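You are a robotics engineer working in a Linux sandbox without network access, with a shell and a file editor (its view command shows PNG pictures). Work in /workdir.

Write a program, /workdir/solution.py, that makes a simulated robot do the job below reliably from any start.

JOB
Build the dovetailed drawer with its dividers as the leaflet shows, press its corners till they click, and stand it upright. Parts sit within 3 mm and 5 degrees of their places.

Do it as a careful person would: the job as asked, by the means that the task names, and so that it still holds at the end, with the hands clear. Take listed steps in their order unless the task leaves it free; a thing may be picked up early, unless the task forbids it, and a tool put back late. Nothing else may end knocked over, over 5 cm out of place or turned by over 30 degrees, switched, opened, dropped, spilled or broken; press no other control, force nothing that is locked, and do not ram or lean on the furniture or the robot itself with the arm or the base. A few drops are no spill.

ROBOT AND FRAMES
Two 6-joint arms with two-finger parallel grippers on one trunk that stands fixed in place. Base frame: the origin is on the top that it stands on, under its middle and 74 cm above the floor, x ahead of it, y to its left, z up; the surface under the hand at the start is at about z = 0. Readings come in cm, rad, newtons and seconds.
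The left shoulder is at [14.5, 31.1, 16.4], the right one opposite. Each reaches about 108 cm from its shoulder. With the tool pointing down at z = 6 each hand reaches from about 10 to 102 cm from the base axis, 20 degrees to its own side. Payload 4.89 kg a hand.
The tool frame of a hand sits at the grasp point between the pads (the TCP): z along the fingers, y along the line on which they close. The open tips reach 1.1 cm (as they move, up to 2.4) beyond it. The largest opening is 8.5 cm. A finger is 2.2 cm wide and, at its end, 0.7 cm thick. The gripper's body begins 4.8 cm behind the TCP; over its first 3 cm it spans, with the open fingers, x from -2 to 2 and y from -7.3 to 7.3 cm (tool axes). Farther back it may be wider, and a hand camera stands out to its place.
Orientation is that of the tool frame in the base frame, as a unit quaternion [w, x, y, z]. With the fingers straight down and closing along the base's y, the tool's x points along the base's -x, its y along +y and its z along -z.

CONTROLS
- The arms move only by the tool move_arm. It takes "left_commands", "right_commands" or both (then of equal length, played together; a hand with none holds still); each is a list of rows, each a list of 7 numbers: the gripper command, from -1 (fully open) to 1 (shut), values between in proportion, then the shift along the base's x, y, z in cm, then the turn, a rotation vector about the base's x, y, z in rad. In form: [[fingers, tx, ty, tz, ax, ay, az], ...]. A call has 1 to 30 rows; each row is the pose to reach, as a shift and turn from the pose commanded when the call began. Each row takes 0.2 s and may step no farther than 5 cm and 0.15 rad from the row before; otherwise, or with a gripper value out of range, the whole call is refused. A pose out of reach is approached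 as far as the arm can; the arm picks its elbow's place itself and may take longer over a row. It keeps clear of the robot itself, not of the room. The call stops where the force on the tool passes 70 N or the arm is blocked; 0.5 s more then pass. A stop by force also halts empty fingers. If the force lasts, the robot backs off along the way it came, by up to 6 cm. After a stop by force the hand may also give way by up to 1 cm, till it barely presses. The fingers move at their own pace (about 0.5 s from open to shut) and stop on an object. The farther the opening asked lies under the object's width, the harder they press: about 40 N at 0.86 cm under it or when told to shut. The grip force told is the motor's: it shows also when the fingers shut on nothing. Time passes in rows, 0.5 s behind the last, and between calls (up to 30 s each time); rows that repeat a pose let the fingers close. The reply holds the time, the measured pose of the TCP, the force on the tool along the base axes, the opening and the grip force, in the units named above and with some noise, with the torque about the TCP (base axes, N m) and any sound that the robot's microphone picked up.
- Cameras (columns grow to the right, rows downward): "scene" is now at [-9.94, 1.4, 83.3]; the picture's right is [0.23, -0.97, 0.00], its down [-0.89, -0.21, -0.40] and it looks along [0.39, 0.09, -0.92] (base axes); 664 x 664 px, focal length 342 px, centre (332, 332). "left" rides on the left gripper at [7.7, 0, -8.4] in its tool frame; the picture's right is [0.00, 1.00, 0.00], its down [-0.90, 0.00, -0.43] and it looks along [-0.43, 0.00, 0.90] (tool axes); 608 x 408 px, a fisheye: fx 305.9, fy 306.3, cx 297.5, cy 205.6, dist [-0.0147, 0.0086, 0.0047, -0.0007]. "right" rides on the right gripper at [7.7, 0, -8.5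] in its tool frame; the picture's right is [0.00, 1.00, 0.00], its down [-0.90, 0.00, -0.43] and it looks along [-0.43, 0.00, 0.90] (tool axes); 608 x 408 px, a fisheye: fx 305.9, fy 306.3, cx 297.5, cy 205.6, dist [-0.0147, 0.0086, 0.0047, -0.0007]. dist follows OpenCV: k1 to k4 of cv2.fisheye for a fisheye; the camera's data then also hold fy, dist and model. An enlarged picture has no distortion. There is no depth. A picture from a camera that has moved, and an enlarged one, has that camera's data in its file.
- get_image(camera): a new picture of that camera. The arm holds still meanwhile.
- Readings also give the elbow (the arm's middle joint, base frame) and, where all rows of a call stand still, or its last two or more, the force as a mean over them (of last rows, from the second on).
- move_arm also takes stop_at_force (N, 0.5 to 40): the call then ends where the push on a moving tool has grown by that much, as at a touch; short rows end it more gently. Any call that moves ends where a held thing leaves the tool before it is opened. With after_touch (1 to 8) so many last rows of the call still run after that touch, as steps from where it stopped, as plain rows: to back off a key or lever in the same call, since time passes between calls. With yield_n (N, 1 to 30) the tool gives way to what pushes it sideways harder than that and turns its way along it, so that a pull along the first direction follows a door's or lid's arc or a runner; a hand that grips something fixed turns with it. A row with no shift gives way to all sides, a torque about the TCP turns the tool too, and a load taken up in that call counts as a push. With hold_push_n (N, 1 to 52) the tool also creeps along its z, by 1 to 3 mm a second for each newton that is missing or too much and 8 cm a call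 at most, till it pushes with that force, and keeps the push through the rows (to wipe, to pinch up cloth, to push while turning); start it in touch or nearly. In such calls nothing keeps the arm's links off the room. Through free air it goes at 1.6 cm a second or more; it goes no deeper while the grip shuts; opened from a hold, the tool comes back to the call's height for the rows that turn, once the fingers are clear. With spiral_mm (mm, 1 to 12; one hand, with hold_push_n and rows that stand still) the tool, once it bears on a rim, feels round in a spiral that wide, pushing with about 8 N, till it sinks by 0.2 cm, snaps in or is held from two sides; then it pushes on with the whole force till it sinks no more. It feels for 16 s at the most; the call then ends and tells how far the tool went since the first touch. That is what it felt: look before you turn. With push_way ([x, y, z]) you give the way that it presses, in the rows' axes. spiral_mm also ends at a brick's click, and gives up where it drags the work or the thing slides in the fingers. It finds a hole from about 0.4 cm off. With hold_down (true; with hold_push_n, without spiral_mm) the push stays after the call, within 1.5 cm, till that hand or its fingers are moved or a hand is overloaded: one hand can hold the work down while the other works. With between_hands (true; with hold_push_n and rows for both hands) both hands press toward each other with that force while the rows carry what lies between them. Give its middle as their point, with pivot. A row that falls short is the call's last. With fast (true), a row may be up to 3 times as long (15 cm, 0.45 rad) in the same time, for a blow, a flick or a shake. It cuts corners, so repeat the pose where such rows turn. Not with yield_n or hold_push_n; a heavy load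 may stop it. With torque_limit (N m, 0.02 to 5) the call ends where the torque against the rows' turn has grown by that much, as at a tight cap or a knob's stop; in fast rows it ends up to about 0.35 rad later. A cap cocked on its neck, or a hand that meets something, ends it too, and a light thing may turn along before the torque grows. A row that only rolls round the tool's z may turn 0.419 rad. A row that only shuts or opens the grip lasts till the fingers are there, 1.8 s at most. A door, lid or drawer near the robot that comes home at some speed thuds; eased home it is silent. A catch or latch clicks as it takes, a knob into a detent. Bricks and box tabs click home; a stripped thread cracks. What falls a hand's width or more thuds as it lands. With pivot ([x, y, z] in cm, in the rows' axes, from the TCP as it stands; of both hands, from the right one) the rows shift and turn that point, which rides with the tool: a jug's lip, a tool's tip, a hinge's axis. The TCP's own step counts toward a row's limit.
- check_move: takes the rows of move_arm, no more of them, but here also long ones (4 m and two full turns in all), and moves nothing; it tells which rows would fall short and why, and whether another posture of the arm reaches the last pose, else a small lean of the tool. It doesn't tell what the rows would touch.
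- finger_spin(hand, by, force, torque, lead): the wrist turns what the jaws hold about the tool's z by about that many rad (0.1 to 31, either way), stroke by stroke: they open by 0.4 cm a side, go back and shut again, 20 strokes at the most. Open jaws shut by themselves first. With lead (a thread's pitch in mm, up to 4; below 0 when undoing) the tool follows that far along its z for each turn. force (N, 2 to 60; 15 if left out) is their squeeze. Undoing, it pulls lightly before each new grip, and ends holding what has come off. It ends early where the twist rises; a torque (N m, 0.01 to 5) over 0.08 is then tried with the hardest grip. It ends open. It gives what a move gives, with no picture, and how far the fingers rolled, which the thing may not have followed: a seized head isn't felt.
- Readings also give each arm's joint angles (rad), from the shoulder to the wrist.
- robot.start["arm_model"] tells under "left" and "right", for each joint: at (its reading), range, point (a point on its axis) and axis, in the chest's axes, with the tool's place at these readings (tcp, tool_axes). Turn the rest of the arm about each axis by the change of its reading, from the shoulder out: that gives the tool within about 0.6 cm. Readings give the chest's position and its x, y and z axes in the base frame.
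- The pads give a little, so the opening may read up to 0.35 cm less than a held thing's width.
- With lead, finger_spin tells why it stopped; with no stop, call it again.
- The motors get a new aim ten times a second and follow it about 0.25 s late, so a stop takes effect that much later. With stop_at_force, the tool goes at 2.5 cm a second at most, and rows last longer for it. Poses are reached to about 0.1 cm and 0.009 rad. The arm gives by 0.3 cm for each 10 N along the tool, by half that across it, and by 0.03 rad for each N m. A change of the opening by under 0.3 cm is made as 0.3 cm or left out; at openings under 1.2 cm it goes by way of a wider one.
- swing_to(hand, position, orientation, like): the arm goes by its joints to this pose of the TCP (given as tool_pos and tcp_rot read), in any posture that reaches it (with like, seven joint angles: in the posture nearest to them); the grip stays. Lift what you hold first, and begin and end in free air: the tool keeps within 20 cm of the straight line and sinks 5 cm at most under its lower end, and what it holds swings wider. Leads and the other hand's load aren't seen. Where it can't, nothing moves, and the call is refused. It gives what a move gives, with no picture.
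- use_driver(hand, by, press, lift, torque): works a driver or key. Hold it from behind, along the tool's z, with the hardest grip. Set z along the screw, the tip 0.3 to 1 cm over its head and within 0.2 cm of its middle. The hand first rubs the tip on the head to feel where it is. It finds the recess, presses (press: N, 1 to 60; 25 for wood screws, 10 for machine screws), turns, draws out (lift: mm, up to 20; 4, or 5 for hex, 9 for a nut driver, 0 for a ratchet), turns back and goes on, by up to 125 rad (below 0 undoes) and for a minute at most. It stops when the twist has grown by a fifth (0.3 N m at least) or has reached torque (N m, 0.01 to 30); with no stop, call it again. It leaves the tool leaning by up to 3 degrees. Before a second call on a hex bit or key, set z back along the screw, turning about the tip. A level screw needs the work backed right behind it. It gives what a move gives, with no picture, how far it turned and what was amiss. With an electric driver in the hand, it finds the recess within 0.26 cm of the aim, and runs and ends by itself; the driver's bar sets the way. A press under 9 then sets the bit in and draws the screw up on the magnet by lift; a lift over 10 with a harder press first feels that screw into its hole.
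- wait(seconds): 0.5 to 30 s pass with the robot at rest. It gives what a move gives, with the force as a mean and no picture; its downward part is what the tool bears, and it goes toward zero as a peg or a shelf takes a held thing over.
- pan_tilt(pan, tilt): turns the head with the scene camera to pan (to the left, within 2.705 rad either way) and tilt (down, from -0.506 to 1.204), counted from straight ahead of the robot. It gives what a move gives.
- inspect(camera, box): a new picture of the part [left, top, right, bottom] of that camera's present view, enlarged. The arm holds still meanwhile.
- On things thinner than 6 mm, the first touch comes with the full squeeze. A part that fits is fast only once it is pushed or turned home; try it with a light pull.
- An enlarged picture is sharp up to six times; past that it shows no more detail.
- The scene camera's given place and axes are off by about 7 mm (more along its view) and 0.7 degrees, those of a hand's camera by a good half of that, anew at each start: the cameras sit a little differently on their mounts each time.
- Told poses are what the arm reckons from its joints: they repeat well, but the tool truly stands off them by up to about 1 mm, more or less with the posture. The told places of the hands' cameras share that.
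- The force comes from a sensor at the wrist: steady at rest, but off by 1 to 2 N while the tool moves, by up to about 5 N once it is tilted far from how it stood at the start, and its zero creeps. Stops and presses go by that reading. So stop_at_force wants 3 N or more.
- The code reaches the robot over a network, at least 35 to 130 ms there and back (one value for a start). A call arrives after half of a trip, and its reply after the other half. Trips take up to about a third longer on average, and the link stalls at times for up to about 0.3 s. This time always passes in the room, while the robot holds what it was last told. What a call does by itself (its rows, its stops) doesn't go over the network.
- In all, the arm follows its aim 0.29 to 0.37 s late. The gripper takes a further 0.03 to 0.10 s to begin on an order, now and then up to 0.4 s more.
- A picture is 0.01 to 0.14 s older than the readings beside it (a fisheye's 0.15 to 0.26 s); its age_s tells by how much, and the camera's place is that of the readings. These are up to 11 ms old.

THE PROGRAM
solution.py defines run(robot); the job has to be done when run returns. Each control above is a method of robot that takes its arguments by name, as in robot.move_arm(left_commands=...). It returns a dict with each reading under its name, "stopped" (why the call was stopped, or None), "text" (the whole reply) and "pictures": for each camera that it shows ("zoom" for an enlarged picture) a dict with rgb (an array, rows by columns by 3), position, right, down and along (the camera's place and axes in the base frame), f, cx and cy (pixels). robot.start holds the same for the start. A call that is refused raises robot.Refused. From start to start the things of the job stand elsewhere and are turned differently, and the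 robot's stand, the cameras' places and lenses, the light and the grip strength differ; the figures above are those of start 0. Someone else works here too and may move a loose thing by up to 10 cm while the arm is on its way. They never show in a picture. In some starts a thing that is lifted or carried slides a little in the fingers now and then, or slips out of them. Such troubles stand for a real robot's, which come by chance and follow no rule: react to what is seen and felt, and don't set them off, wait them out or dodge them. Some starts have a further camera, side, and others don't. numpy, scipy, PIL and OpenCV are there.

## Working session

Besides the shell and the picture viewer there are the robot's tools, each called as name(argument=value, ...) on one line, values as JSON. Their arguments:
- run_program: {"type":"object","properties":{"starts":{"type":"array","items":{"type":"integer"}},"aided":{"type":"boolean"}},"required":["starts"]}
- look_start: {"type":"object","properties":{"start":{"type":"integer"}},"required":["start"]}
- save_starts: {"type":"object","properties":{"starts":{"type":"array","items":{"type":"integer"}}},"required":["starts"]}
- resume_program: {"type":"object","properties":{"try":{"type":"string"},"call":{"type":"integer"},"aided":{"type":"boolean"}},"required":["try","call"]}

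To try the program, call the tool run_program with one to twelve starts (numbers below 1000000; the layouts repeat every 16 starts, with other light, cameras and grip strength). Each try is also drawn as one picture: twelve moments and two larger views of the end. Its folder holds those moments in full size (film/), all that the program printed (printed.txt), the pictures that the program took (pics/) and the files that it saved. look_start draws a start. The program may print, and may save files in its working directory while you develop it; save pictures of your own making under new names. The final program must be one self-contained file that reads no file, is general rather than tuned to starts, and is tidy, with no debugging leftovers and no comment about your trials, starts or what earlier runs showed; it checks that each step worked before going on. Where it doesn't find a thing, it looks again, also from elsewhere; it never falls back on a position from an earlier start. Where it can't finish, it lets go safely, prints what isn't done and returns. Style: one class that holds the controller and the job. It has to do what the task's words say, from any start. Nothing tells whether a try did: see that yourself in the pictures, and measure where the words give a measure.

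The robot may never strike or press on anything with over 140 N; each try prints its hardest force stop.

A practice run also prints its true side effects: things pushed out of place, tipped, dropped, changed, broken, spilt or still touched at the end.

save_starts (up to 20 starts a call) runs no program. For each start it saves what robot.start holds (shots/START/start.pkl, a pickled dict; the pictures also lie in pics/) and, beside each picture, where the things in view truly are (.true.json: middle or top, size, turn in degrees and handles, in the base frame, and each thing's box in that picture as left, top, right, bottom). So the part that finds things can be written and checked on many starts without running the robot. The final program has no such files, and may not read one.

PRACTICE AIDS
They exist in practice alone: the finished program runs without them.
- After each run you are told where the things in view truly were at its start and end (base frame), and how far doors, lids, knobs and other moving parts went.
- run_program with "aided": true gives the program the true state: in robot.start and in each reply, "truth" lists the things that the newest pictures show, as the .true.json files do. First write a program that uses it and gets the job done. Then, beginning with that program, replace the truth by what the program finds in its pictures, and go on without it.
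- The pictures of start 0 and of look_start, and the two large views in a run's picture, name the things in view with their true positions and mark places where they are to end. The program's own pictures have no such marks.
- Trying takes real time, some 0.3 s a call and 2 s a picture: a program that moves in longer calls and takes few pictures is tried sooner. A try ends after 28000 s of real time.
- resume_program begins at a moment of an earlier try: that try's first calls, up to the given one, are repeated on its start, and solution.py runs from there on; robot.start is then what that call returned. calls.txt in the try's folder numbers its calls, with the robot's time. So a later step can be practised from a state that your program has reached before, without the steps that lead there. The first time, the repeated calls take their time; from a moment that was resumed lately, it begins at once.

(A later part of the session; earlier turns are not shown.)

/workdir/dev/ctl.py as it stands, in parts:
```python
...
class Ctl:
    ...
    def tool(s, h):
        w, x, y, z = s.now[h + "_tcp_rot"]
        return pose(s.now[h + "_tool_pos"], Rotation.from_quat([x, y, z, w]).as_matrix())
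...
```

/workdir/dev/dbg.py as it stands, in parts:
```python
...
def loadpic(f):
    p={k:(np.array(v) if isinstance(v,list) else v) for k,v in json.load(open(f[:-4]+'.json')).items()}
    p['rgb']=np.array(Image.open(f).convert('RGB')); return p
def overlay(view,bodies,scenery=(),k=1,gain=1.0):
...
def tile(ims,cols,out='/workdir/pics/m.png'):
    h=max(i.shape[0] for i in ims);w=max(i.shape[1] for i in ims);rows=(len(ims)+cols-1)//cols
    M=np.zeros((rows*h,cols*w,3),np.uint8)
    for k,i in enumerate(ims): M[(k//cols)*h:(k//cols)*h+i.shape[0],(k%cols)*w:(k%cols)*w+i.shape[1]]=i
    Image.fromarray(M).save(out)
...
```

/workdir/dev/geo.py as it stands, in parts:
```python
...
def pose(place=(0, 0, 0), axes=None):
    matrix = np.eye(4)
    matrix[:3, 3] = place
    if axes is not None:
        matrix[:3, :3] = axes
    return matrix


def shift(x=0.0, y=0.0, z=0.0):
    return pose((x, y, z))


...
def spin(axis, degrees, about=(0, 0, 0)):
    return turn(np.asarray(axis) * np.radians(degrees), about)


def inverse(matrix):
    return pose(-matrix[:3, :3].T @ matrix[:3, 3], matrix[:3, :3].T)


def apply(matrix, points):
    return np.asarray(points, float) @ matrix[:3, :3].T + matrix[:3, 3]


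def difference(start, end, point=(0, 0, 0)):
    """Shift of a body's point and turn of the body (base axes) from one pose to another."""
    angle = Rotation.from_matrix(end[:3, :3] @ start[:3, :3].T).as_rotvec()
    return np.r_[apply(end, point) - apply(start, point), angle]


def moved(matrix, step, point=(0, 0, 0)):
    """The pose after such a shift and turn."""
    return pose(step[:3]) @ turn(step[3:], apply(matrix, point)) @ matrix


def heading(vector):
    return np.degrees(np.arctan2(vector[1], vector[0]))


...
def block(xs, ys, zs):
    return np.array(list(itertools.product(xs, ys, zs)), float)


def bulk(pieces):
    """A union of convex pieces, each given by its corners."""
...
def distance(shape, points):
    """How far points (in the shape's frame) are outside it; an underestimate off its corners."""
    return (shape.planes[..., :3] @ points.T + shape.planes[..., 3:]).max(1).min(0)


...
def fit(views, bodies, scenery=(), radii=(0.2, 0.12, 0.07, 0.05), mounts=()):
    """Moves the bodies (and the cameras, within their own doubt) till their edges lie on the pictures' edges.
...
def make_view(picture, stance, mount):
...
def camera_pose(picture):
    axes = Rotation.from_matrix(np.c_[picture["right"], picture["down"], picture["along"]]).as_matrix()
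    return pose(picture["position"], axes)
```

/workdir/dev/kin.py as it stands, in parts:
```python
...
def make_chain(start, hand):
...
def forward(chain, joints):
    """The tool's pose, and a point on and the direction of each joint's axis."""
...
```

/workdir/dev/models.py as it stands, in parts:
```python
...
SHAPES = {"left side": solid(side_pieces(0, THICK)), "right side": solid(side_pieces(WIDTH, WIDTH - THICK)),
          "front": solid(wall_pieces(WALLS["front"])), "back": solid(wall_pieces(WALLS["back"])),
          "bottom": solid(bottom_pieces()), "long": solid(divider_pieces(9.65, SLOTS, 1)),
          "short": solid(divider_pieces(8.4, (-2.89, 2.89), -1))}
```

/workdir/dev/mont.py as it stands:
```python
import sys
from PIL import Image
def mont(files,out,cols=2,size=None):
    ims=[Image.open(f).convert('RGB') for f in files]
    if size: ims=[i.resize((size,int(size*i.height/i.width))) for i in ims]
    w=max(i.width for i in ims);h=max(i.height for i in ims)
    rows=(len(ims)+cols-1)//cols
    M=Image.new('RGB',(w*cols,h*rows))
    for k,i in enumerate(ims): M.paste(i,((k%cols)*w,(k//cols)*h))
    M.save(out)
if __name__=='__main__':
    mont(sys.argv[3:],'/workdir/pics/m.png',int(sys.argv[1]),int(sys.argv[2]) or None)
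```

resume_program(try="010_start0", call=48)

```text
start 0: the program ran to its end; ended at 111 s after 13 calls; force stops 1, the hardest at 105 N; side effects: none; picture: runs/011_start0/film.png
truly, at the start (base frame, cm): left drawer side middle [31.9, 9.3, 0.7], turned 156.0 degrees; drawer bottom middle [45.2, -27.3, 9.9], turned 101.0 degrees; long divider middle [21.2, -14.1, 2.9], turned 13.0 degrees; short divider middle [22.8, -21.5, 2.9], turned 13.0 degrees; long divider middle [22.0, -17.8, 2.9], turned 13.0 degrees; short divider middle [23.7, -25.2, 2.9], turned 13.0 degrees; drawer front middle [30.4, 31.5, 1.5], turned -86.0 degrees; drawer back middle [29.2, 40.9, 0.5], turned -84.0 degrees; right drawer side middle [25.7, 57.0, 0.5], turned 140.0 degrees; drawer leaflet middle [62.9, 20.1, 13.3], turned -76.0 degrees; bottom holder middle [45.0, -27.3, 1.7], turned 11.0 degrees; carpenter pencil middle [70.0, 52.0, 0.4], turned 75.0 degrees; board holder middle [22.4, -19.6, 1.4], turned -77.0 degrees
truly, at the end (base frame, cm): left drawer side middle [32.0, 9.2, 0.7], turned 156.0 degrees; drawer bottom middle [45.2, -27.3, 9.9], turned 101.0 degrees; long divider middle [21.2, -14.1, 2.9], turned 13.0 degrees; short divider middle [22.8, -21.5, 2.9], turned 13.0 degrees; long divider middle [22.0, -17.8, 2.9], turned 13.0 degrees; short divider middle [23.7, -25.2, 2.9], turned 13.0 degrees; drawer front middle [30.4, 31.5, 1.5], turned -86.0 degrees; drawer back middle [29.2, 40.9, 0.5], turned -84.0 degrees; right drawer side middle [17.3, 54.7, 0.5], turned 137.0 degrees; drawer leaflet middle [62.9, 20.1, 13.3], turned -76.0 degrees; board holder middle [22.4, -19.6, 1.4], turned -77.0 degrees; bottom holder middle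 [45.0, -27.3, 1.7], turned 11.0 degrees
 130. 129.  90.  33.]
-180 [  33.   -1.  130.  129.   90. -147.]
  89.2 l fingers p[40.0, 39.96, 15.03] e[0.01, -0.02, 0.02] F[-0.2, 1.2, -0.8] T[-0.16, -0.02, 0.0] w7.18 g0.1  
  94.7 l  p[31.86, 9.3, 13.93] e[0.02, 0.02, -0.07] F[0.0, 0.3, -0.4] T[-0.02, -0.02, 0.01] w7.18 g0.0  
  97.2 l  p[32.0, 9.54, 13.99] e[0.16, 0.26, -0.01] F[0.0, 0.3, -0.3] T[-0.03, -0.02, -0.01] w7.18 g0.1  {'left hand out of reach, approached as far as the arm can': 'row 9 (row 9: joint 6 at its end (1 is at the shoulder); short by 0.2 cm and 0.122 rad)'}
   fit 1 side left side [31.835  9.292  0.718] [  0.16  -0.23 156.37] share 0.84 243 [0.013 0.013 0.014 0.003 0.002 0.001]
  98.6 l  p[32.13, 9.62, 13.05] e[0.3, 0.33, 10.7] F[-0.6, 0.6, 0.0] T[-0.06, -0.09, 0.0] w7.18 g0.1  {'left hand out of reach, approached as far as the arm can': 'row 1 (row 1: joint 6 at its end (1 is at the shoulder); short by 1.0 cm and 0.035 rad)'}
  99.9 l fingers p[32.12, 9.62, 13.05] e[-0.01, 0.0, 0.0] F[-0.5, 0.7, -0.2] T[-0.09, -0.07, 0.0] w0.0 g32.3  
 100.8 l  p[32.18, 9.77, 12.71] e[0.35, 0.48, 6.71] F[-0.9, 0.9, -0.3] T[-0.12, -0.13, 0.01] w0.0 g32.7  {'left hand out of reach, approached as far as the arm can': 'row 1 (row 1: joint 6 at its end (1 is at the shoulder); short by 1.1 cm and 0.035 rad)'}
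   fit 2 held left side [31.856  9.312  0.678] [ -0.24  -1.39 156.45] share 0.93 177 [0.013 0.013 0.029 0.011 0.006 0.001]
grip change [-0.049 -0.151  0.301  0.011 -0.007 -0.007]
 106.6 l  p[32.04, 8.97, 3.6] e[0.04, -0.03, 0.8] F[-0.8, 1.0, 3.3] T[-0.07, -0.03, 0.02] w0.0 g31.2 stopped in row 24 (left hand): the force on the tool passed its limit at 105 N (the readings are from after the stop); the commanded pose is now the measured one {'stops so far': '1, the hardest at 105 N'}
 107.7 l down p[32.04, 8.97, 3.6] e[0.04, -0.03, 1.6] F[0.0, 0.2, 1.7] T[-0.03, -0.01, 0.0] w0.0 g32.4 stopped in row 3 (left hand): the force on the tool changed by as much as was asked; the commanded pose now lies on the row's line, as far along as the tool got {'stops so far': '1, the hardest at 105 N'}
 109.0 l fingers p[32.04, 8.98, 3.58] e[0.0, 0.01, -0.02] F[-1.0, 0.6, -0.2] T[-0.07, -0.13, 0.01] w7.14 g0.0  {'stops so far': '1, the hardest at 105 N'}
 110.9 l  p[31.95, 9.02, 16.0] e[-0.05, 0.02, 0.0] F[-0.3, 0.8, -0.2] T[-0.08, -0.05, -0.02] w7.18 g0.1  {'stops so far': '1, the hardest at 105 N'}
   fit 3 laid left side [31.878  8.993  0.7  ] [0.   0.   1.04] share 0.08 245 [0.05  0.019 0.02  0.004 0.004 0.002]
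```

```bash
cd /workdir; head -8 runs/011_start0/printed.txt; python3 - <<'EOF'
import pickle,numpy as np,sys
sys.path.insert(0,'dev')
from kin import *
st=pickle.load(open('shots/0/start.pkl','rb'))
np.set_printoptions(precision=3,suppress=True,linewidth=150)
for h in ('left','right'):
    c=make_chain(st,h)
    print(h,c.at,'\n',c.limits.T,'\n',c.points,'\n',c.axes,'\n',c.tool)
print([k for k in st.keys()])
print(st['text'][:1500])
EOF
cat dev/t4.py; cat runs/009_start0/solution.py
```

```text
[31.83726807  9.27605761  0.69918004] 156.41619808580202
156.41619808580202 [ 33.  -1. 130. 129.  90. 189.]
-23.583801914197977 [ 33.  -1. 130. 129.  90.   9.]
0 [ 33.  -1. 130. 129.  90.  33.]
-180 [  33.   -1.  130.  129.   90. -147.]
  89.2 l fingers p[40.0, 39.96, 15.03] e[0.01, -0.02, 0.02] F[-0.2, 1.2, -0.8] T[-0.16, -0.02, 0.0] w7.18 g0.1  
  94.7 l  p[31.86, 9.3, 13.93] e[0.02, 0.02, -0.07] F[0.0, 0.3, -0.4] T[-0.02, -0.02, 0.01] w7.18 g0.0  
  97.2 l  p[32.0, 9.54, 13.99] e[0.16, 0.26, -0.01] F[0.0, 0.3, -0.3] T[-0.03, -0.02, -0.01] w7.18 g0.1  {'left hand out of reach, approached as far as the arm can': 'row 9 (row 9: joint 6 at its end (1 is at the shoulder); short by 0.2 cm and 0.122 rad)'}
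left [-0.662 -0.103  1.751  1.648  1.571 -0.662] 
 [[-2.967 -1.658  0.035 -1.152 -2.967 -3.054]
 [ 2.967  1.955  2.862  4.765  2.967  3.054]] 
 [[ 6.01 42.01 16.4 ]
 [14.49 31.12 16.4 ]
 [ 2.98 38.76 58.68]
 [33.81 62.79 55.66]
 [41.62 52.77 55.66]
 [49.51 58.92 45.66]] 
 [[ 0.     0.    -1.   ]
 [-0.615  0.789  0.   ]
 [-0.615  0.789  0.   ]
 [ 0.615 -0.789  0.   ]
 [ 0.789  0.615  0.   ]
 [-0.    -0.     1.   ]] 
 [[-1.   -0.    0.   49.52]
 [ 0.    1.    0.   58.92]
 [-0.    0.   -1.   31.46]
 [ 0.    0.    0.    1.  ]]
right [0.571 0.233 1.576 1.81  1.571 0.572] 
 [[-2.967 -1.658  0.035 -1.152 -2.967 -3.054]
 [ 2.967  1.955  2.862  4.765  2.967  3.054]] 
 [[  6.01 -41.99  16.4 ]
 [ -1.45 -30.38  16.4 ]
 [ 13.89 -36.09  57.75]
 [ 45.94 -15.5   48.51]
 [ 39.07  -4.81  48.51]
 [ 47.49   0.59  38.51]] 
 [[ 0.     0.     1.   ]
 [-0.541  0.841  0.   ]
 [-0.541  0.841  0.   ]
 [ 0.541 -0.841  0.   ]
 [-0.841 -0.541 -0.001]
 [ 0.001  0.    -1.   ]] 
 [[-1.     0.     0.001 47.5  ]
 [ 0.     1.     0.     0.59 ]
 [-0.001  0.    -1.    24.31 ]
 [ 0.     0.     0.     1.   ]]
['stopped', 'text', 'clock', 'left_tool_pos', 'left_tcp_rot', 'left_force', 'left_ft_torque', 'left_gripper_width', 'left_grasp_force', 'left_joint angles', 'left_elbow', 'right_tool_pos', 'right_tcp_rot', 'right_force', 'right_ft_torque', 'right_gripper_width', 'right_grasp_force', 'right_joint angles', 'right_elbow', 'chest position', 'chest axes', 'head pan, tilt', 'pictures', 'arm_model']
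clock: 0.0
left_tool_pos: [49.51, 58.91, 31.46]
left_tcp_rot: [0.0, 0.0, 1.0, 0.0]
left_force: [0.0, 0.0, 0.0]
left_ft_torque: [0.0, 0.0, 0.0]
left_gripper_width: 8.51
left_grasp_force: 0.0
left_joint angles: [-0.661, -0.103, 0.0, 1.751, 1.648, 1.571, -0.661]
left_elbow: [3.01, 38.79, 58.71]
right_tool_pos: [47.48, 0.57, 24.31]
right_tcp_rot: [0.0, 0.0, 1.0, 0.0]
right_force: [0.0, 0.0, 0.0]
right_ft_torque: [0.0, 0.0, 0.0]
right_gripper_width: 8.51
right_grasp_force: 0.1
right_joint angles: [0.571, 0.234, 0.0, 1.576, 1.81, 1.571, 0.572]
right_elbow: [13.91, -36.11, 57.8]
chest position: [0.01, 0.01, 16.4]
chest axes: [[1.0, 0.0, 0.0], [0.0, 1.0, 0.0], [0.0, 0.0, 1.0]]
head pan, tilt: [0.227, 1.159]
import pickle,re
from kin import *
st=pickle.load(open('../shots/0/start.pkl','rb'))
ch={h:make_chain(st,h) for h in ('left','right')}
data=pickle.load(open('../runs/009_start0/reach.pkl','rb'))
def seg(a,b,n=12): return a+(b-a)*np.linspace(0,1,n)[:,None]
def dist(A,B): return np.linalg.norm(A[:,None]-B[None],axis=2).min()
T0={'left':tool_pose([38,15,30]),'right':tool_pose([35,-20,25])}
q0={'left':np.array([0.374,-0.222,1.887,1.665,1.571,0.374]),'right':np.array([0.272,-0.354,2.107,1.751,1.573,0.272])}
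out=[]
for h,T,t in data:
    d=difference(T0[h],T); q=q0[h]
    m=re.search(r'short by ([\d.]+) cm',t)
    if m and 'body' not in t: continue
    frac=1-float(m.group(1))/np.linalg.norm(d[:3]) if m else 1
    for s in np.linspace(0,frac,8)[1:]:
        q=solve(ch[h],q,moved(T0[h],d*s))
        if q is None: break
    if q is None: print('no ik',t);continue
    tool,p,a=forward(ch[h],q)
    out.append((h,bool(m),q,tool,p,a))
pickle.dump(out,open('reach2.pkl','wb'))
for h,bad,q,tool,p,a in out:
    if bad:
        up=seg(p[1],p[2]+a[1]*np.dot(p[1]-p[2],a[1])); base=seg(p[0]*[1,1,0],p[0]); sh=seg(p[0],p[1])
        w=seg(p[4],p[5]); g=seg(p[5],tool[:3,3]); cam=apply(tool,[[7.7,0,-8.4]]); pole=seg(np.array([0,0,0.]),np.array([0,0,60.]),40)
        print(h[0],np.round(tool[:3,3]),np.round(q[1:5],2),' '.join('%s%4.1f'%(n,dist(A,B)) for n,A,B in [('uw',up,w),('ug',up,g),('uc',up,cam),('sw',sh,w),('sg',sh,g),('bg',base,g),('pw',pole,w),('p3',pole,seg(p[3],p[4]))]))
import sys,os,pickle,itertools
sys.path.insert(0,'/workdir/dev')
from lib0 import Bot,DOWN as D3
from kin import *
def run(robot):
    b=Bot(robot)
    b.go('right',[35,-55,35]); b.go('left',[38,15,30],D3)
    data=[]
    def chk(h,T):
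        p,R=b.pose(h); d=difference(pose(p,R),T)
        r=robot.check_move(**{h+'_commands':[[-1,*map(float,d)]]})
        data.append((h,T,r['text']))
        t=r['text']
        return '.' if 'every row' in t else 'B' if 'body' in t else 'J' if 'joint' in t else '?'
    yaws=(-90,-70,-50,-35,-20,0,20)
    for lean in (45,60):
      for y in (-10,0,10,20):
        out=[]
        for x in (28,33,38):
            s=''
            for yaw in yaws:
                d=spin(Z,yaw)[:3,0]
                s+=chk('left',tool_pose(np.array([x,y,11.])-10*d,yaw,lean))
            out.append(s)
        print('place',lean,y,out)
    for lean in (0,-30,-45):
        print('pick',lean)
        for y in (10,20,30,36,42,50,60):
            print(y,''.join(chk('left',tool_pose([x,y,2.],0,lean)) for x in (12,16,20,24,28,32)))
    b.go('left',[35,55,35]); b.go('right',[35,-20,25],D3)
    for yaw in (0,170):
        print('right',yaw)
        for y in (-10,-20,-26,-32,-38,-44):
            print(y,''.join(chk('right',tool_pose([x,y,5.],yaw,0)) for x in (14,17,20,23,26,29)))
    pickle.dump(data,open('reach.pkl','wb'))
    print(set(t.split('(row 1:')[-1].split(';')[0] for _,_,t in data))
```

```bash
cd /workdir/dev; cat > arm.py <<'EOF'
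from geo import *

# ---------------------------------------------------------------- the arms

HANDS = ("left", "right")
UPPER_ARM, FOREARM, WRIST_OFFSET, WRIST, HAND = 42.5, 39.2, 13.4, 10.0, 24.2
DOWN = pose(axes=np.diag([-1.0, 1.0, -1.0]))


def tool_pose(place, yaw=0.0, lean=0.0):
    """Fingers down, then leaning by `lean` degrees towards the heading `yaw`; the camera is on the other side."""
    return pose(place) @ spin(Z, yaw) @ spin(Y, -lean) @ DOWN


def make_arm(start, hand):
    model = start["arm_model"][hand]
    chest = pose(start["chest position"], np.array(start["chest axes"]).T)
    return Record(base=apply(chest, model["point"][0]), side=1 if hand == "left" else -1,
                  limits=np.array(model["range"])[[0, 1, 3, 4, 5, 6]])


def joints_for(arm, tool):
    """The joint angles, elbow up, that put the tool at a pose; None if there are none."""
    wrist = tool[:3, 3] - HAND * tool[:3, 2] - arm.base
    radius = np.hypot(*wrist[:2])
    if radius < WRIST_OFFSET + 1:
        return None
    azimuth = np.arctan2(wrist[1], wrist[0]) + arm.side * np.arcsin(WRIST_OFFSET / radius)
    out, across = np.array([[np.cos(azimuth), np.sin(azimuth), 0], [-np.sin(azimuth), np.cos(azimuth), 0]])
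    link = np.cross(tool[:3, 2], across)
    link /= np.linalg.norm(link)
    ahead, up = (wrist - WRIST * link) @ np.c_[out, Z]
    cosine = (ahead ** 2 + up ** 2 - UPPER_ARM ** 2 - FOREARM ** 2) / (2 * UPPER_ARM * FOREARM)
    if abs(cosine) > 1:
        return None
    elbow = np.arccos(cosine)
    shoulder = np.arctan2(ahead, up) - np.arctan2(FOREARM * np.sin(elbow), UPPER_ARM + FOREARM * cosine)
    return np.array([-arm.side * azimuth, shoulder, elbow, shoulder + elbow + np.arctan2(link[2], link @ out),
                     np.arccos(-arm.side * tool[:3, 2] @ across),
                     arm.side * np.arctan2(-link @ tool[:3, 1], -link @ tool[:3, 0])])


def posture(arm, joints):
    """The tool's pose, and the corners of the arm's centre line from the base to the wrist."""
    azimuth, shoulder, elbow, pitch, tilt, roll = joints * [-arm.side, 1, 1, 1, 1, arm.side]
    out, across = np.array([[np.cos(azimuth), np.sin(azimuth), 0], [-np.sin(azimuth), np.cos(azimuth), 0]])
    pitch -= shoulder + elbow
    link, offset = np.cos(pitch) * out + np.sin(pitch) * Z, -arm.side * WRIST_OFFSET * across
    corners = np.cumsum([arm.base, offset, UPPER_ARM * (np.sin(shoulder) * out + np.cos(shoulder) * Z), -offset,
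                         FOREARM * (np.sin(shoulder + elbow) * out + np.cos(shoulder + elbow) * Z), offset, WRIST * link], 0)
    along = np.sin(tilt) * np.cross(across, link) - arm.side * np.cos(tilt) * across
    x = np.sin(roll) * np.cross(along, link) - np.cos(roll) * link
    return pose(corners[-1] + HAND * along, np.c_[x, np.cross(along, x), along]), corners
EOF
cat > t5.py <<'EOF'
import pickle
from arm import *
import kin
rng=np.random.default_rng(0)
np.set_printoptions(precision=3,suppress=True,linewidth=150)
for n in (0,5,11):
  st=pickle.load(open(f'../shots/{n}/start.pkl','rb'))
  for h in HANDS:
    a=make_arm(st,h); c=kin.make_chain(st,h)
    worst=0;w2=0
    for _ in range(50):
        q=c.at+rng.uniform(-.5,.5,6)
        T,p,_=kin.forward(c,q)
        qq=joints_for(a,T); worst=np.maximum(worst,abs(qq-q))
        w2=max(w2,abs(posture(a,qq)[0]-T).max())
    print(n,h,a.base,worst,w2)
EOF
python3 t5.py
```

```text
0 left [ 6.01 42.01 16.4 ] [0. 0. 0. 0. 0. 0.] 3.197442310920451e-14
0 right [  6.01 -41.99  16.4 ] [0. 0. 0. 0. 0. 0.] 2.4868995751603507e-14
5 left [ 6.01 41.99 16.39] [0. 0. 0. 0. 0. 0.] 2.842170943040401e-14
5 right [  6.01 -42.01  16.39] [0. 0. 0. 0. 0. 0.] 2.842170943040401e-14Traceback (most recent call last):
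  File "/workdir/dev/t5.py", line 14, in <module>
    qq=joints_for(a,T); worst=np.maximum(worst,abs(qq-q))
                                                   ~~^~
TypeError: unsupported operand type(s) for -: 'NoneType' and 'float'
```

```bash
cd /workdir; python3 - <<'EOF'
import sys; sys.path.insert(0,'dev')
from dbg import *
p=loadpic('shots/0/pics/000_scene.png')
T=camera_pose(p)
for px,z in (((340,440),0),((340,408),0),((340,408),5),((340,408),10),((340,440),3)):
    d=T[:3,:3]@[(px[0]-p['cx'])/p['f'],(px[1]-p['cy'])/p['f'],1]; print(px,z,T[:3,3]+d*(z-T[2,3])/d[2])
EOF
python3 dev/mont.py 2 664 runs/011_start0/film/0[47]_*.png; ls runs/011_start0/film
```

```text
(340, 440) 0 [-0.88761877  1.57519537  0.        ]
(340, 408) 0 [6.36453797 3.17857289 0.        ]
(340, 408) 5 [5.38587423 3.07181581 5.        ]
(340, 408) 10 [ 4.40721048  2.96505874 10.        ]
(340, 440) 3 [-1.2136349   1.56888581  3.        ]
00_0s.png
01_15s.png
02_21s.png
03_36s.png
04_43s.png
05_57s.png
06_63s.png
07_75s.png
08_81s.png
09_95s.png
10_100s.png
11_111s.png
```

View /workdir/pics/m.png

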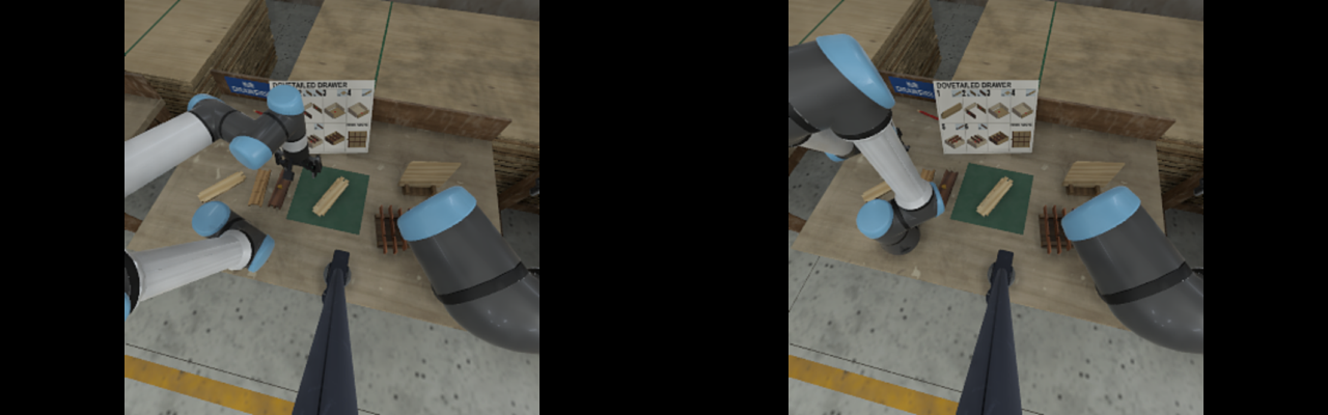

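```bash
cd /workdir/dev; cat >> arm.py <<'EOF'


def tip_reach(opening):
    """How far the fingertips stand out beyond the TCP."""
    return np.sqrt(5.7 ** 2 - max(opening / 2 - 0.63, 0) ** 2) - 3.3


def gripper_pieces(opening):
    tip, half = tip_reach(opening), opening / 2
    pieces = [block((-3.8, 3.8), (-4.3, 4.3), (-14.2, -6.3)), block((-2, 2), (-3.7, 3.7), (-6.3, -4.8))]
    for s in (-1, 1):
        root = block((-1.5, 1.5), (s * (half - 0.05), s * (half + 2.2)), [tip - 3.8])
        pieces += [np.vstack([root, block((-1.2, 1.2), (s * (half - 0.05), s * (half + 0.9)), [tip + 0.1])]),
                   np.vstack([root, block((-2, 2), (s * 0.5, s * 6.5), [-6.5])])]
    return pieces


def beads(start, end, radius, count=4):
    """Balls (centre and radius) along a line."""
    return np.c_[np.linspace(start, end, count), np.full(count, radius)]


def hand_balls(opening):
    tip, half = tip_reach(opening), opening / 2
    balls = [beads((0, 0, -9), (0, 0, -20), 4.6), beads((7.7, 0, -9.5), (4.5, 0, -11.5), 2.8, 2)]
    for s in (-1, 1):
        balls += [beads((0, s * (half + 0.2), tip - 1.1), (0, s * (half + 0.6), tip - 2.8), 1.1, 2),
                  beads((0, s * (half + 0.8), tip - 4.8), (0, s * (0.5 * half + 2.8), -6), 2.0, 2)]
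    return np.vstack(balls)


def arm_balls(arm, joints, opening):
    """The tool's pose, and balls that fill the arm's root, its forearm and wrist, and its hand."""
    tool, corners = posture(arm, joints)
    hand = hand_balls(opening)
    root = np.vstack([beads(corners[0] * [1, 1, 0], corners[0], 7.5, 3), beads(corners[0], corners[1], 8.5, 3),
                      beads(corners[1], corners[2], 7.5, 9)])
    wrist = np.vstack([beads(corners[4], corners[5], 5.5), beads(corners[5], corners[6], 6.0, 3)])
    return Record(tool=tool, root=root, forearm=beads(corners[3], corners[4], 5.5, 7), wrist=wrist,
                  hand=np.c_[apply(tool, hand[:, :3]), hand[:, 3]])


def gap(balls, others):
    return (np.linalg.norm(balls[:, None, :3] - others[:, :3], axis=2) - balls[:, 3:] - others[:, 3]).min()


POLE = beads((0, 0, 0), (0, 0, 60), 4.0, 13)
EOF
cat > base.py <<'EOF'
from arm import *
from models import *
import dbg

E = np.eye(6)


class Trouble(Exception):
    """A step did not go as it should."""


def centre(body):
    return apply(body.pose, body.shape.middle)


def corners(body):
    return apply(body.pose, body.shape.box)


class Base:
    def __init__(self, robot):
        self.robot, self.now = robot, robot.start
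        self.arms = {hand: make_arm(robot.start, hand) for hand in HANDS}
        self.aim = {hand: self.tool(hand) for hand in HANDS}
        self.jaw = {hand: -1.0 for hand in HANDS}
        self.mount = {hand: Record(pose=np.eye(4), told=np.eye(4), doubt=[0.4, 0.4, 0.7] + [0.007] * 3) for hand in HANDS}
        self.eye = pose([7.75, 0, -8.45], np.array([[0, 1, 0], [-0.903, 0, -0.4297], [-0.4297, 0, 0.903]]).T)
        self.lens = dict(f=305.9, fy=306.3, cx=297.5, cy=205.6, dist=[-0.0147, 0.0086, 0.0047, -0.0007])
        self.held = {hand: None for hand in HANDS}
        self.parts = {}
        self.fixtures = []
        self.n = 0

    def tool(self, hand):
        w, x, y, z = self.now[hand + "_tcp_rot"]
        return pose(self.now[hand + "_tool_pos"], Rotation.from_quat([x, y, z, w]).as_matrix())

    def opening(self, hand):
        return self.now[hand + "_gripper_width"]

    def log(self, h, t=''):
        r = self.now
        extra = {k: v for k, v in r.items() if not k.startswith(('left_', 'right_', 'chest', 'head', 'text', 'pictures', 'clock', 'stopped', 'truth', 'stops so far', 'arm_model')) and 'joints allow' not in k}
        print(f"{r['clock']:6.1f} {h[0]} {t} p{r[h+'_tool_pos']} e{np.round(difference(self.aim[h],self.tool(h)),2).tolist()[:3]} F{r[h+'_force']} T{r[h+'_ft_torque']} w{r[h+'_gripper_width']}", (r['stopped'] or '')[:40], extra or '')

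    def read(self, reply):
        self.now = reply
        for hand, part in self.held.items():
            if part:
                part.pose = self.tool(hand) @ part.grip

    def play(self, hand, path, tag='', **options):
        """Runs the tool through the poses; True if a touch or the like ended that early."""
        for k in range(0, len(path), 24):
            rows = [[self.jaw[hand]] + difference(self.aim[hand], p).tolist() for p in path[k:k + 24]]
            self.read(self.robot.move_arm(**{hand + "_commands": rows}, **options))
            self.aim[hand] = path[k:k + 24][-1]
            self.log(hand, tag)
            miss = difference(self.aim[hand], self.tool(hand))
            off = np.linalg.norm(miss[:3]) > 0.6 or np.linalg.norm(miss[3:]) > 0.06
            if self.now["stopped"] or off or "hold_push_n" in options:
                self.aim[hand] = self.tool(hand)
                if not options:
                    raise Trouble(f"the {hand} arm did not get through: {self.now['stopped'] or 'out of reach'}")
                return True
        return False

    def move(self, hand, *goals, pace=2.0, turn_pace=0.1, rest=1, **options):
        path, last = [], self.aim[hand]
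        for goal in goals:
            step = difference(last, goal)
            count = int(max(np.linalg.norm(step[:3]) / pace, np.linalg.norm(step[3:]) / turn_pace)) + 1
            path += [moved(last, step * (i + 1) / count) for i in range(count)]
            last = goal
        return self.play(hand, path + [last] * rest, **options)

    def fingers(self, hand, opening):
        self.jaw[hand] = float(np.clip(1 - opening / 4.25, -1, 1))
        self.move(hand, self.aim[hand], rest=0, tag='fingers')

    def wait(self, hand, seconds=0.5):
        self.read(self.robot.wait(seconds=seconds))
        self.log(hand, 'wait')

    def clearance(self, hand, joints, ignore=()):
        """The least gap between the arm (with what it holds) at these joint angles and anything else."""
        arm, other = self.arms[hand], HANDS[hand == "left"]
        if joints is None or (joints < arm.limits[:, 0] + 0.04).any() or (joints > arm.limits[:, 1] - 0.04).any():
            return -np.inf
        mine = arm_balls(arm, joints, self.opening(hand))
        theirs = arm_balls(self.arms[other], joints_for(self.arms[other], self.tool(other)), self.opening(other))
        outer = np.vstack([mine.wrist, mine.hand])
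        part = self.held[hand]
        if part:
            outer = np.vstack([outer, np.c_[apply(mine.tool @ part.grip, part.shape.points[::6]), np.zeros(len(part.shape.points[::6]))]])
        gaps = [gap(outer, np.vstack([mine.root, POLE])), (outer[:, 2] - outer[:, 3]).min(),
                gap(np.vstack([outer, mine.forearm]), np.vstack([theirs.root, theirs.forearm, theirs.wrist, theirs.hand])) - 1]
        for body in self.fixtures + list(self.parts.values()):
            if body is not part and all(body is not b for b in ignore):
                gaps.append((distance(body.shape, apply(inverse(body.pose), outer[:, :3])) - outer[:, 3]).min())
        return min(gaps)

    def route(self, hand, start, goal):
        """Poses that lead from one pose to another by the joints, as low as the things in the way allow."""
        arm = self.arms[hand]
        ends = [joints_for(arm, p) for p in (start, goal)]
        needed = min(2.5, 0.8 * min(self.clearance(hand, q) for q in ends))
        if needed == -np.inf:
            return None
        for level in (0, 8, 14, 20, 26, 32, 38):
            high = [shift(z=max(level - p[2, 3], 0)) @ p for p in (start, goal)]
            stations = [ends[0]] + [joints_for(arm, p) for p in high] + [ends[1]]
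            if any(q is None for q in stations):
                continue
            path = []
            for leg, (a, b) in enumerate(zip(stations, stations[1:])):
                if leg == 1:
                    probes = [posture(arm, q)[0] for q in np.linspace(a, b, 9)]
                    longest = max(max(np.linalg.norm(d[:3]) / 3.0, np.linalg.norm(d[3:]) / 0.11)
                                  for d in map(difference, probes, probes[1:]))
                    path += [posture(arm, q)[0] for q in np.linspace(a, b, int(8 * longest) + 2)[1:]]
                else:
                    p, q = (start, high[0]) if leg == 0 else (high[1], goal)
                    count = int(np.ceil(abs(q[2, 3] - p[2, 3]) / 2.5))
                    path += [moved(p, difference(p, q) * (i + 1) / count) for i in range(count)]
            if all(self.clearance(hand, joints_for(arm, p)) >= min(needed, needed / 0.8) - 0.01 for p in path):
                return path
        return None

    def travel(self, hand, goal):
        path = self.route(hand, self.aim[hand], goal)
        if path is None:
            raise Trouble(f"no free way for the {hand} arm")
        self.play(hand, path + [goal] * 2, tag='travel')

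    def settle(self, hand, goal, within=0.035):
        """Brings the measured pose to the goal; the joints stick a little."""
        for _ in range(4):
            step = difference(self.tool(hand), goal)
            if np.linalg.norm(step[:3]) < within and np.linalg.norm(step[3:]) < 0.004:
                break
            self.move(hand, moved(self.aim[hand], step), pace=0.5, rest=4, tag='settle')

    def view(self, h, points, margin=8):
        local = apply(inverse(self.tool(h) @ self.eye @ self.mount[h].pose), points)
        radius = np.hypot(local[:, 0], local[:, 1])
        angle = np.arctan2(radius, local[:, 2])
        bent = angle * np.polyval(list(self.lens["dist"][::-1]) + [1], angle ** 2) / np.maximum(radius, 1e-9)
        pixels = local[:, :2] * bent[:, None] * self.lens["f"] + [self.lens["cx"], self.lens["cy"]]
        pixels = np.clip(pixels, 0, [608, 408])
        middle, half = (pixels.max(0) + pixels.min(0)) / 2, np.maximum(np.ptp(pixels, axis=0) / 2 + margin, 50)
        box = np.clip([middle - half, middle + half], 0, [608, 408]).astype(int).ravel().tolist()
        picture = self.robot.inspect(camera=h, box=box)["pictures"]["zoom"]
        told = camera_pose(picture)
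        view = make_view(picture, Record(pose=told, told=told, doubt=[.01] * 3 + [.0003] * 3), self.mount[h])
        view.screens = [Record(shape=bulk(gripper_pieces(self.opening(k))), pose=self.tool(k)) for k in HANDS]
        return view

    def show(self, views, bodies, name='', scenery=()):
        self.n += 1
        dbg.tile([dbg.overlay(v, bodies, scenery, gain=float(np.clip(110 / v.image.mean(), 1, 2.5))) for v in views], min(len(views), 3), f'o{self.n:02d}_{name}.png')
        for b in bodies:
            print('   fit', self.n, name, b.name, np.round(centre(b), 3), np.round(np.degrees(Rotation.from_matrix(b.pose[:3, :3]).as_rotvec()), 2), 'share %.2f' % b.share, b.seen, np.round(b.spread, 3))


def lay(name, c, yaw, R, z):
    s = SHAPES[name.rstrip(' 12')]; T = spin(Z, yaw) @ R; T[:3, 3] = 0
    m = apply(T, s.middle); T[:3, 3] = np.array([c[0], c[1], z]) - m
    return Record(shape=s, pose=T, name=name, grip=None)


import pickle
def save(self, name):
    pickle.dump({k: v for k, v in self.__dict__.items() if k not in ('robot', 'now')}, open(f'/workdir/dev/st_{name}.pkl', 'wb'))
def load(self, name):
    self.__dict__.update(pickle.load(open(f'/workdir/dev/st_{name}.pkl', 'rb')))
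EOF
cd ..; cat > solution.py <<'EOF'
import sys,os,pickle,itertools
sys.path.insert(0,'/workdir/dev')
from base import *
np.set_printoptions(precision=3,suppress=True,linewidth=170)
def run(robot):
    s=Base(robot); I=np.eye(4); h='left'
    s.mount,side=pickle.load(open('/workdir/dev/state0.pkl','rb')); side.name='left side'; side.grip=None
    s.parts={p.name:p for p in [side,lay('front',[30.27,31.47],-1.3,spin(Y,90),.7),lay('back',[29.09,40.94],6.1,spin(Y,90),.5),lay('right side',[17.3,54.7],137,I,.5),
        lay('bottom',[45.28,-27.33],101,spin(X,1.2),9.85),lay('long 1',[21.12,-14.09],13.05,I,2.9),lay('long 2',[21.98,-17.85],13.05,I,2.9),lay('short 1',[22.87,-21.52],13.05,I,2.9),lay('short 2',[23.72,-25.28],13.05,I,2.9)]}
    s.fixtures=[Record(shape=bulk([np.vstack([block((-9.65,9.65),(-21,21),[0]),block([0],(-21,21),[26.5])])]),pose=shift(62.9,20.1)@spin(Z,14))]
    c=centre(side); yaw=heading(side.pose[:3,0])-180
    s.fingers(h,7.2)
    s.travel(h,tool_pose([c[0],c[1],14],yaw))
    v=s.view(h,corners(side),20)
    side.doubt=[.5,.5,.02,.004,.004,.05]; fit([v],[side]); s.show([v],[side],'side')
    c=centre(side); yaw=heading(side.pose[:3,0])-180
    s.move(h,tool_pose([c[0],c[1],4],yaw)); s.move(h,tool_pose([c[0],c[1],2.35],yaw),pace=.5,stop_at_force=6)
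    s.fingers(h,0)
    side.grip=inverse(s.tool(h))@side.pose; s.held[h]=side
    s.move(h,tool_pose([c[0],c[1],5],yaw),pace=1,rest=2)
    side.doubt=[.2,.2,.2,.02,.02,.02]
    v=s.view(h,corners(side),20); fit([v],[side]); s.show([v],[side],'held')
    print('grip change',difference(s.tool(h)@side.grip,side.pose,side.shape.middle))
    s.travel(h,tool_pose([32,9,5],-180)); s.move(h,tool_pose([32,9,2.8],-180))
    s.move(h,tool_pose([32,9,2.0],-180),pace=.15,stop_at_force=4,tag='down')
    s.fingers(h,7.2); s.held[h]=None
    s.move(h,shift(z=12)@s.aim[h],rest=2)
    side.doubt=[.5,.5,.02,.004,.004,.05]; side.pose=lay('left side',centre(side),heading(side.pose[:3,0]),I,.7).pose
    v=s.view(h,corners(side),20); fit([v],[side]); s.show([v],[side],'laid')
    # back
    b=s.parts['back']; c=centre(b); yaw=heading(b.pose[:3,2])
    s.travel(h,tool_pose([c[0]+4,c[1],16],yaw,-10))
    v=s.view(h,corners(b),20); b.doubt=[.02,.5,.5,.05,.004,.004]; fit([v],[b],radii=(.35,.2,.12,.07,.05)); s.show([v],[b],'back')
    c=centre(b); yaw=heading(b.pose[:3,2]); g=c-1.5*b.pose[:3,2]
    s.fingers(h,6.8)
    s.travel(h,tool_pose([g[0]+1,g[1],5],yaw,-45))
    v=s.view(h,corners(b),20); fit([v],[b]); s.show([v],[b],'back45')
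    s.move(h,tool_pose([g[0]+1,g[1],2.3],yaw,-45),pace=.5,stop_at_force=6)
    s.fingers(h,0)
    b.grip=inverse(s.tool(h))@b.pose; s.held[h]=b
    s.move(h,shift(z=4)@s.aim[h],pace=1,rest=2)
    b.doubt=[.2,.2,.2,.02,.02,.02]
    v=s.view(h,corners(b),20); fit([v],[b]); s.show([v],[b],'held')
    print('grip change',difference(s.tool(h)@b.grip,b.pose,b.shape.middle)); b.grip=inverse(s.tool(h))@b.pose
    s.travel(h,shift(z=4)@side.pose@inverse(b.grip))
    s.move(h,shift(z=1.5)@side.pose@inverse(b.grip),pace=1,rest=3)
    v=s.view(h,apply(side.pose,block((7,11),(0,5.6),(0,4))),20); v2=s.view(h,apply(side.pose,block((2,11),(0,5.6),(0,10))),20)
    fit([v,v2],[b,side]); s.show([v,v2],[b,side],'hover')
    print('grip change',difference(s.tool(h)@b.grip,b.pose,b.shape.middle)); b.grip=inverse(s.tool(h))@b.pose
    save(s,'a')
EOF
```

```text
(no output)
```

resume_program(try="010_start0", call=48)

```text
start 0: the program ran to its end; ended at 142 s after 30 calls; force stops 0; side effects: trinket back is still touched; picture: runs/012_start0/film.png
truly, at the start (base frame, cm): left drawer side middle [31.9, 9.3, 0.7], turned 156.0 degrees; drawer bottom middle [45.2, -27.3, 9.9], turned 101.0 degrees; long divider middle [21.2, -14.1, 2.9], turned 13.0 degrees; short divider middle [22.8, -21.5, 2.9], turned 13.0 degrees; long divider middle [22.0, -17.8, 2.9], turned 13.0 degrees; short divider middle [23.7, -25.2, 2.9], turned 13.0 degrees; drawer front middle [30.4, 31.5, 1.5], turned -86.0 degrees; drawer back middle [29.2, 40.9, 0.5], turned -84.0 degrees; right drawer side middle [25.7, 57.0, 0.5], turned 140.0 degrees; drawer leaflet middle [62.9, 20.1, 13.3], turned -76.0 degrees; bottom holder middle [45.0, -27.3, 1.7], turned 11.0 degrees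; carpenter pencil middle [70.0, 52.0, 0.4], turned 75.0 degrees; board holder middle [22.4, -19.6, 1.4], turned -77.0 degrees
truly, at the end (base frame, cm): left drawer side middle [32.0, 9.0, 0.7], turned 0.0 degrees; drawer bottom middle [45.2, -27.3, 9.9], turned 101.0 degrees; long divider middle [21.2, -14.1, 2.9], turned 13.0 degrees; short divider middle [22.8, -21.5, 2.9], turned 13.0 degrees; long divider middle [22.0, -17.8, 2.9], turned 13.0 degrees; short divider middle [23.7, -25.2, 2.9], turned 13.0 degrees; drawer front middle [30.4, 31.5, 1.5], turned -86.0 degrees; drawer back middle [41.8, 9.1, 11.2], turned 0.0 degrees; right drawer side middle [17.3, 54.7, 0.5], turned 137.0 degrees; drawer leaflet middle [62.9, 20.1, 13.3], turned -76.0 degrees; board holder middle [22.4, -19.6, 1.4], turned -77.0 degrees; bottom holder middle [45.0, -27.3, 1.7], turned 11.0 degrees
32.03, 8.99, 4.99] e[0.04, -0.02, -0.01] F[0.0, 0.8, 0.2] T[-0.09, 0.01, -0.02] w5.59  
 107.8 l travel p[32.03, 9.0, 4.97] e[0.03, 0.0, -0.03] F[-0.2, 0.7, -1.2] T[-0.09, -0.02, -0.01] w5.59  
 109.1 l  p[32.01, 9.0, 2.8] e[0.01, 0.0, 0.0] F[-0.5, 0.9, -1.5] T[-0.13, -0.07, 0.02] w5.59  
 110.7 l down p[32.01, 9.02, 2.41] e[0.01, 0.02, 0.41] F[0.3, 0.5, -0.8] T[-0.05, -0.04, 0.03] w5.59 stopped in row 5 (left hand): the force  
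 111.8 l fingers p[32.01, 9.02, 2.4] e[0.0, 0.0, -0.01] F[-0.2, 0.3, -0.3] T[-0.04, -0.03, 0.01] w7.26  
 114.3 l  p[32.04, 9.02, 14.37] e[0.03, 0.0, -0.04] F[0.3, 0.8, -0.3] T[-0.11, 0.05, -0.02] w7.26  
   fit 3 laid left side [31.859  8.986  0.708] [-0.03  0.1   0.21] share 0.98 245 [0.014 0.012 0.014 0.003 0.002 0.   ]
 120.3 l travel p[35.41, 36.01, 15.97] e[-0.01, -0.0, -0.02] F[-0.4, 0.6, 0.0] T[-0.08, -0.07, 0.01] w7.26  
 122.6 l travel p[33.12, 40.91, 15.96] e[0.03, -0.03, -0.04] F[-0.3, 1.1, 0.0] T[-0.15, -0.04, 0.04] w7.26  
   fit 4 back back [29.141 40.879  0.491] [-4.92 89.96  4.67] share 0.94 266 [0.014 0.013 0.016 0.004 0.003 0.001]
 123.9 l fingers p[33.13, 40.9, 15.96] e[0.04, -0.04, -0.04] F[-0.3, 1.0, 0.3] T[-0.13, -0.04, 0.03] w6.84  
 126.2 l travel p[28.67, 40.66, 4.96] e[0.02, -0.06, -0.04] F[-0.9, 0.8, 0.5] T[-0.1, -0.13, 0.14] w6.84  
   fit 5 back45 back [29.122 40.892  0.481] [-4.99 89.97  4.71] share 0.86 168 [0.012 0.012 0.014 0.004 0.003 0.001]
 128.8 l  p[28.66, 40.69, 2.3] e[0.01, -0.03, 0.0] F[-0.7, 1.7, -0.1] T[-0.19, -0.05, 0.23] w6.84  
 130.5 l fingers p[28.67, 40.69, 2.3] e[0.02, -0.03, 0.0] F[-0.9, 1.3, 0.1] T[-0.16, -0.08, 0.2] w5.59  
 132.6 l  p[28.64, 40.69, 6.29] e[-0.01, -0.03, -0.01] F[-1.7, 1.9, -0.9] T[-0.22, -0.13, 0.25] w5.59  
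   fit 6 held back [29.084 40.703  4.451] [-5.65 90.22  5.07] share 0.76 145 [0.014 0.012 0.03  0.01  0.005 0.001]
grip change [-0.012 -0.192 -0.022 -0.005  0.006  0.012]
 138.6 l travel p[40.02, 9.04, 17.72] e[-0.02, -0.01, -0.01] F[-2.7, -1.6, -1.1] T[0.26, -0.4, 0.14] w5.59  
 140.1 l travel p[40.05, 9.09, 13.22] e[0.01, 0.04, 0.03] F[-2.1, -1.0, -0.8] T[0.2, -0.33, 0.06] w5.59  
 142.0 l  p[40.05, 9.07, 10.7] e[0.01, 0.02, 0.01] F[-2.9, -0.5, -0.4] T[0.15, -0.37, 0.02] w5.59  
   fit 7 hover back [41.888  9.045 11.203] [0.28 0.37 0.3 ] share 0.75 189 [0.042 0.011 0.012 0.001 0.005 0.007]
   fit 7 hover left side [31.913  8.975  0.705] [0.   0.09 0.16] share 0.87 180 [0.019 0.009 0.014 0.002 0.002 0.001]
grip change [0.002 0.007 0.051 0.003 0.006 0.006]
```

```bash
cd /workdir; head -12 runs/012_start0/printed.txt; python3 dev/mont.py 2 0 runs/012_start0/o02*.png runs/012_start0/o06*.png; tail -2 runs/012_start0/calls.txt
```

```text
  89.2 l fingers p[40.0, 39.96, 15.03] e[0.01, -0.02, 0.02] F[-0.2, 1.2, -0.5] T[-0.14, -0.02, -0.01] w7.18  
  92.9 l travel p[31.87, 9.27, 13.98] e[0.03, -0.01, -0.02] F[-0.9, 0.5, -0.5] T[-0.04, -0.13, 0.0] w7.18  
   fit 1 side left side [31.856  9.27   0.692] [ -0.05  -0.15 156.41] share 0.98 245 [0.013 0.013 0.014 0.003 0.002 0.   ]
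  95.4 l  p[31.89, 9.22, 3.99] e[0.03, -0.05, -0.01] F[-1.5, 0.1, 0.0] T[-0.01, -0.21, 0.02] w7.18  
  97.1 l  p[31.89, 9.26, 2.37] e[0.03, -0.01, 0.02] F[-0.8, 0.8, -0.1] T[-0.11, -0.12, 0.01] w7.18  
  98.8 l fingers p[31.89, 9.26, 2.39] e[0.03, -0.01, 0.04] F[-0.9, 0.9, -0.2] T[-0.18, -0.19, -0.03] w5.59  
 100.5 l  p[31.83, 9.27, 4.99] e[-0.03, -0.0, -0.01] F[0.4, 0.4, -0.3] T[-0.04, 0.06, -0.02] w5.59  
   fit 2 held left side [31.802  9.21   3.254] [  0.04  -0.41 156.4 ] share 0.80 170 [0.012 0.011 0.017 0.007 0.004 0.001]
grip change [ 0.006 -0.071 -0.037  0.003  0.    -0.   ]
 106.5 l travel p[32.03, 8.99, 4.99] e[0.04, -0.02, -0.01] F[0.0, 0.8, 0.2] T[-0.09, 0.01, -0.02] w5.59  
 107.8 l travel p[32.03, 9.0, 4.97] e[0.03, 0.0, -0.03] F[-0.2, 0.7, -1.2] T[-0.09, -0.02, -0.01] w5.59  
 109.1 l  p[32.01, 9.0, 2.8] e[0.01, 0.0, 0.0] F[-0.5, 0.9, -1.5] T[-0.13, -0.07, 0.02] w5.59  
77 142.0 s inspect
78 142.2 s inspect
```

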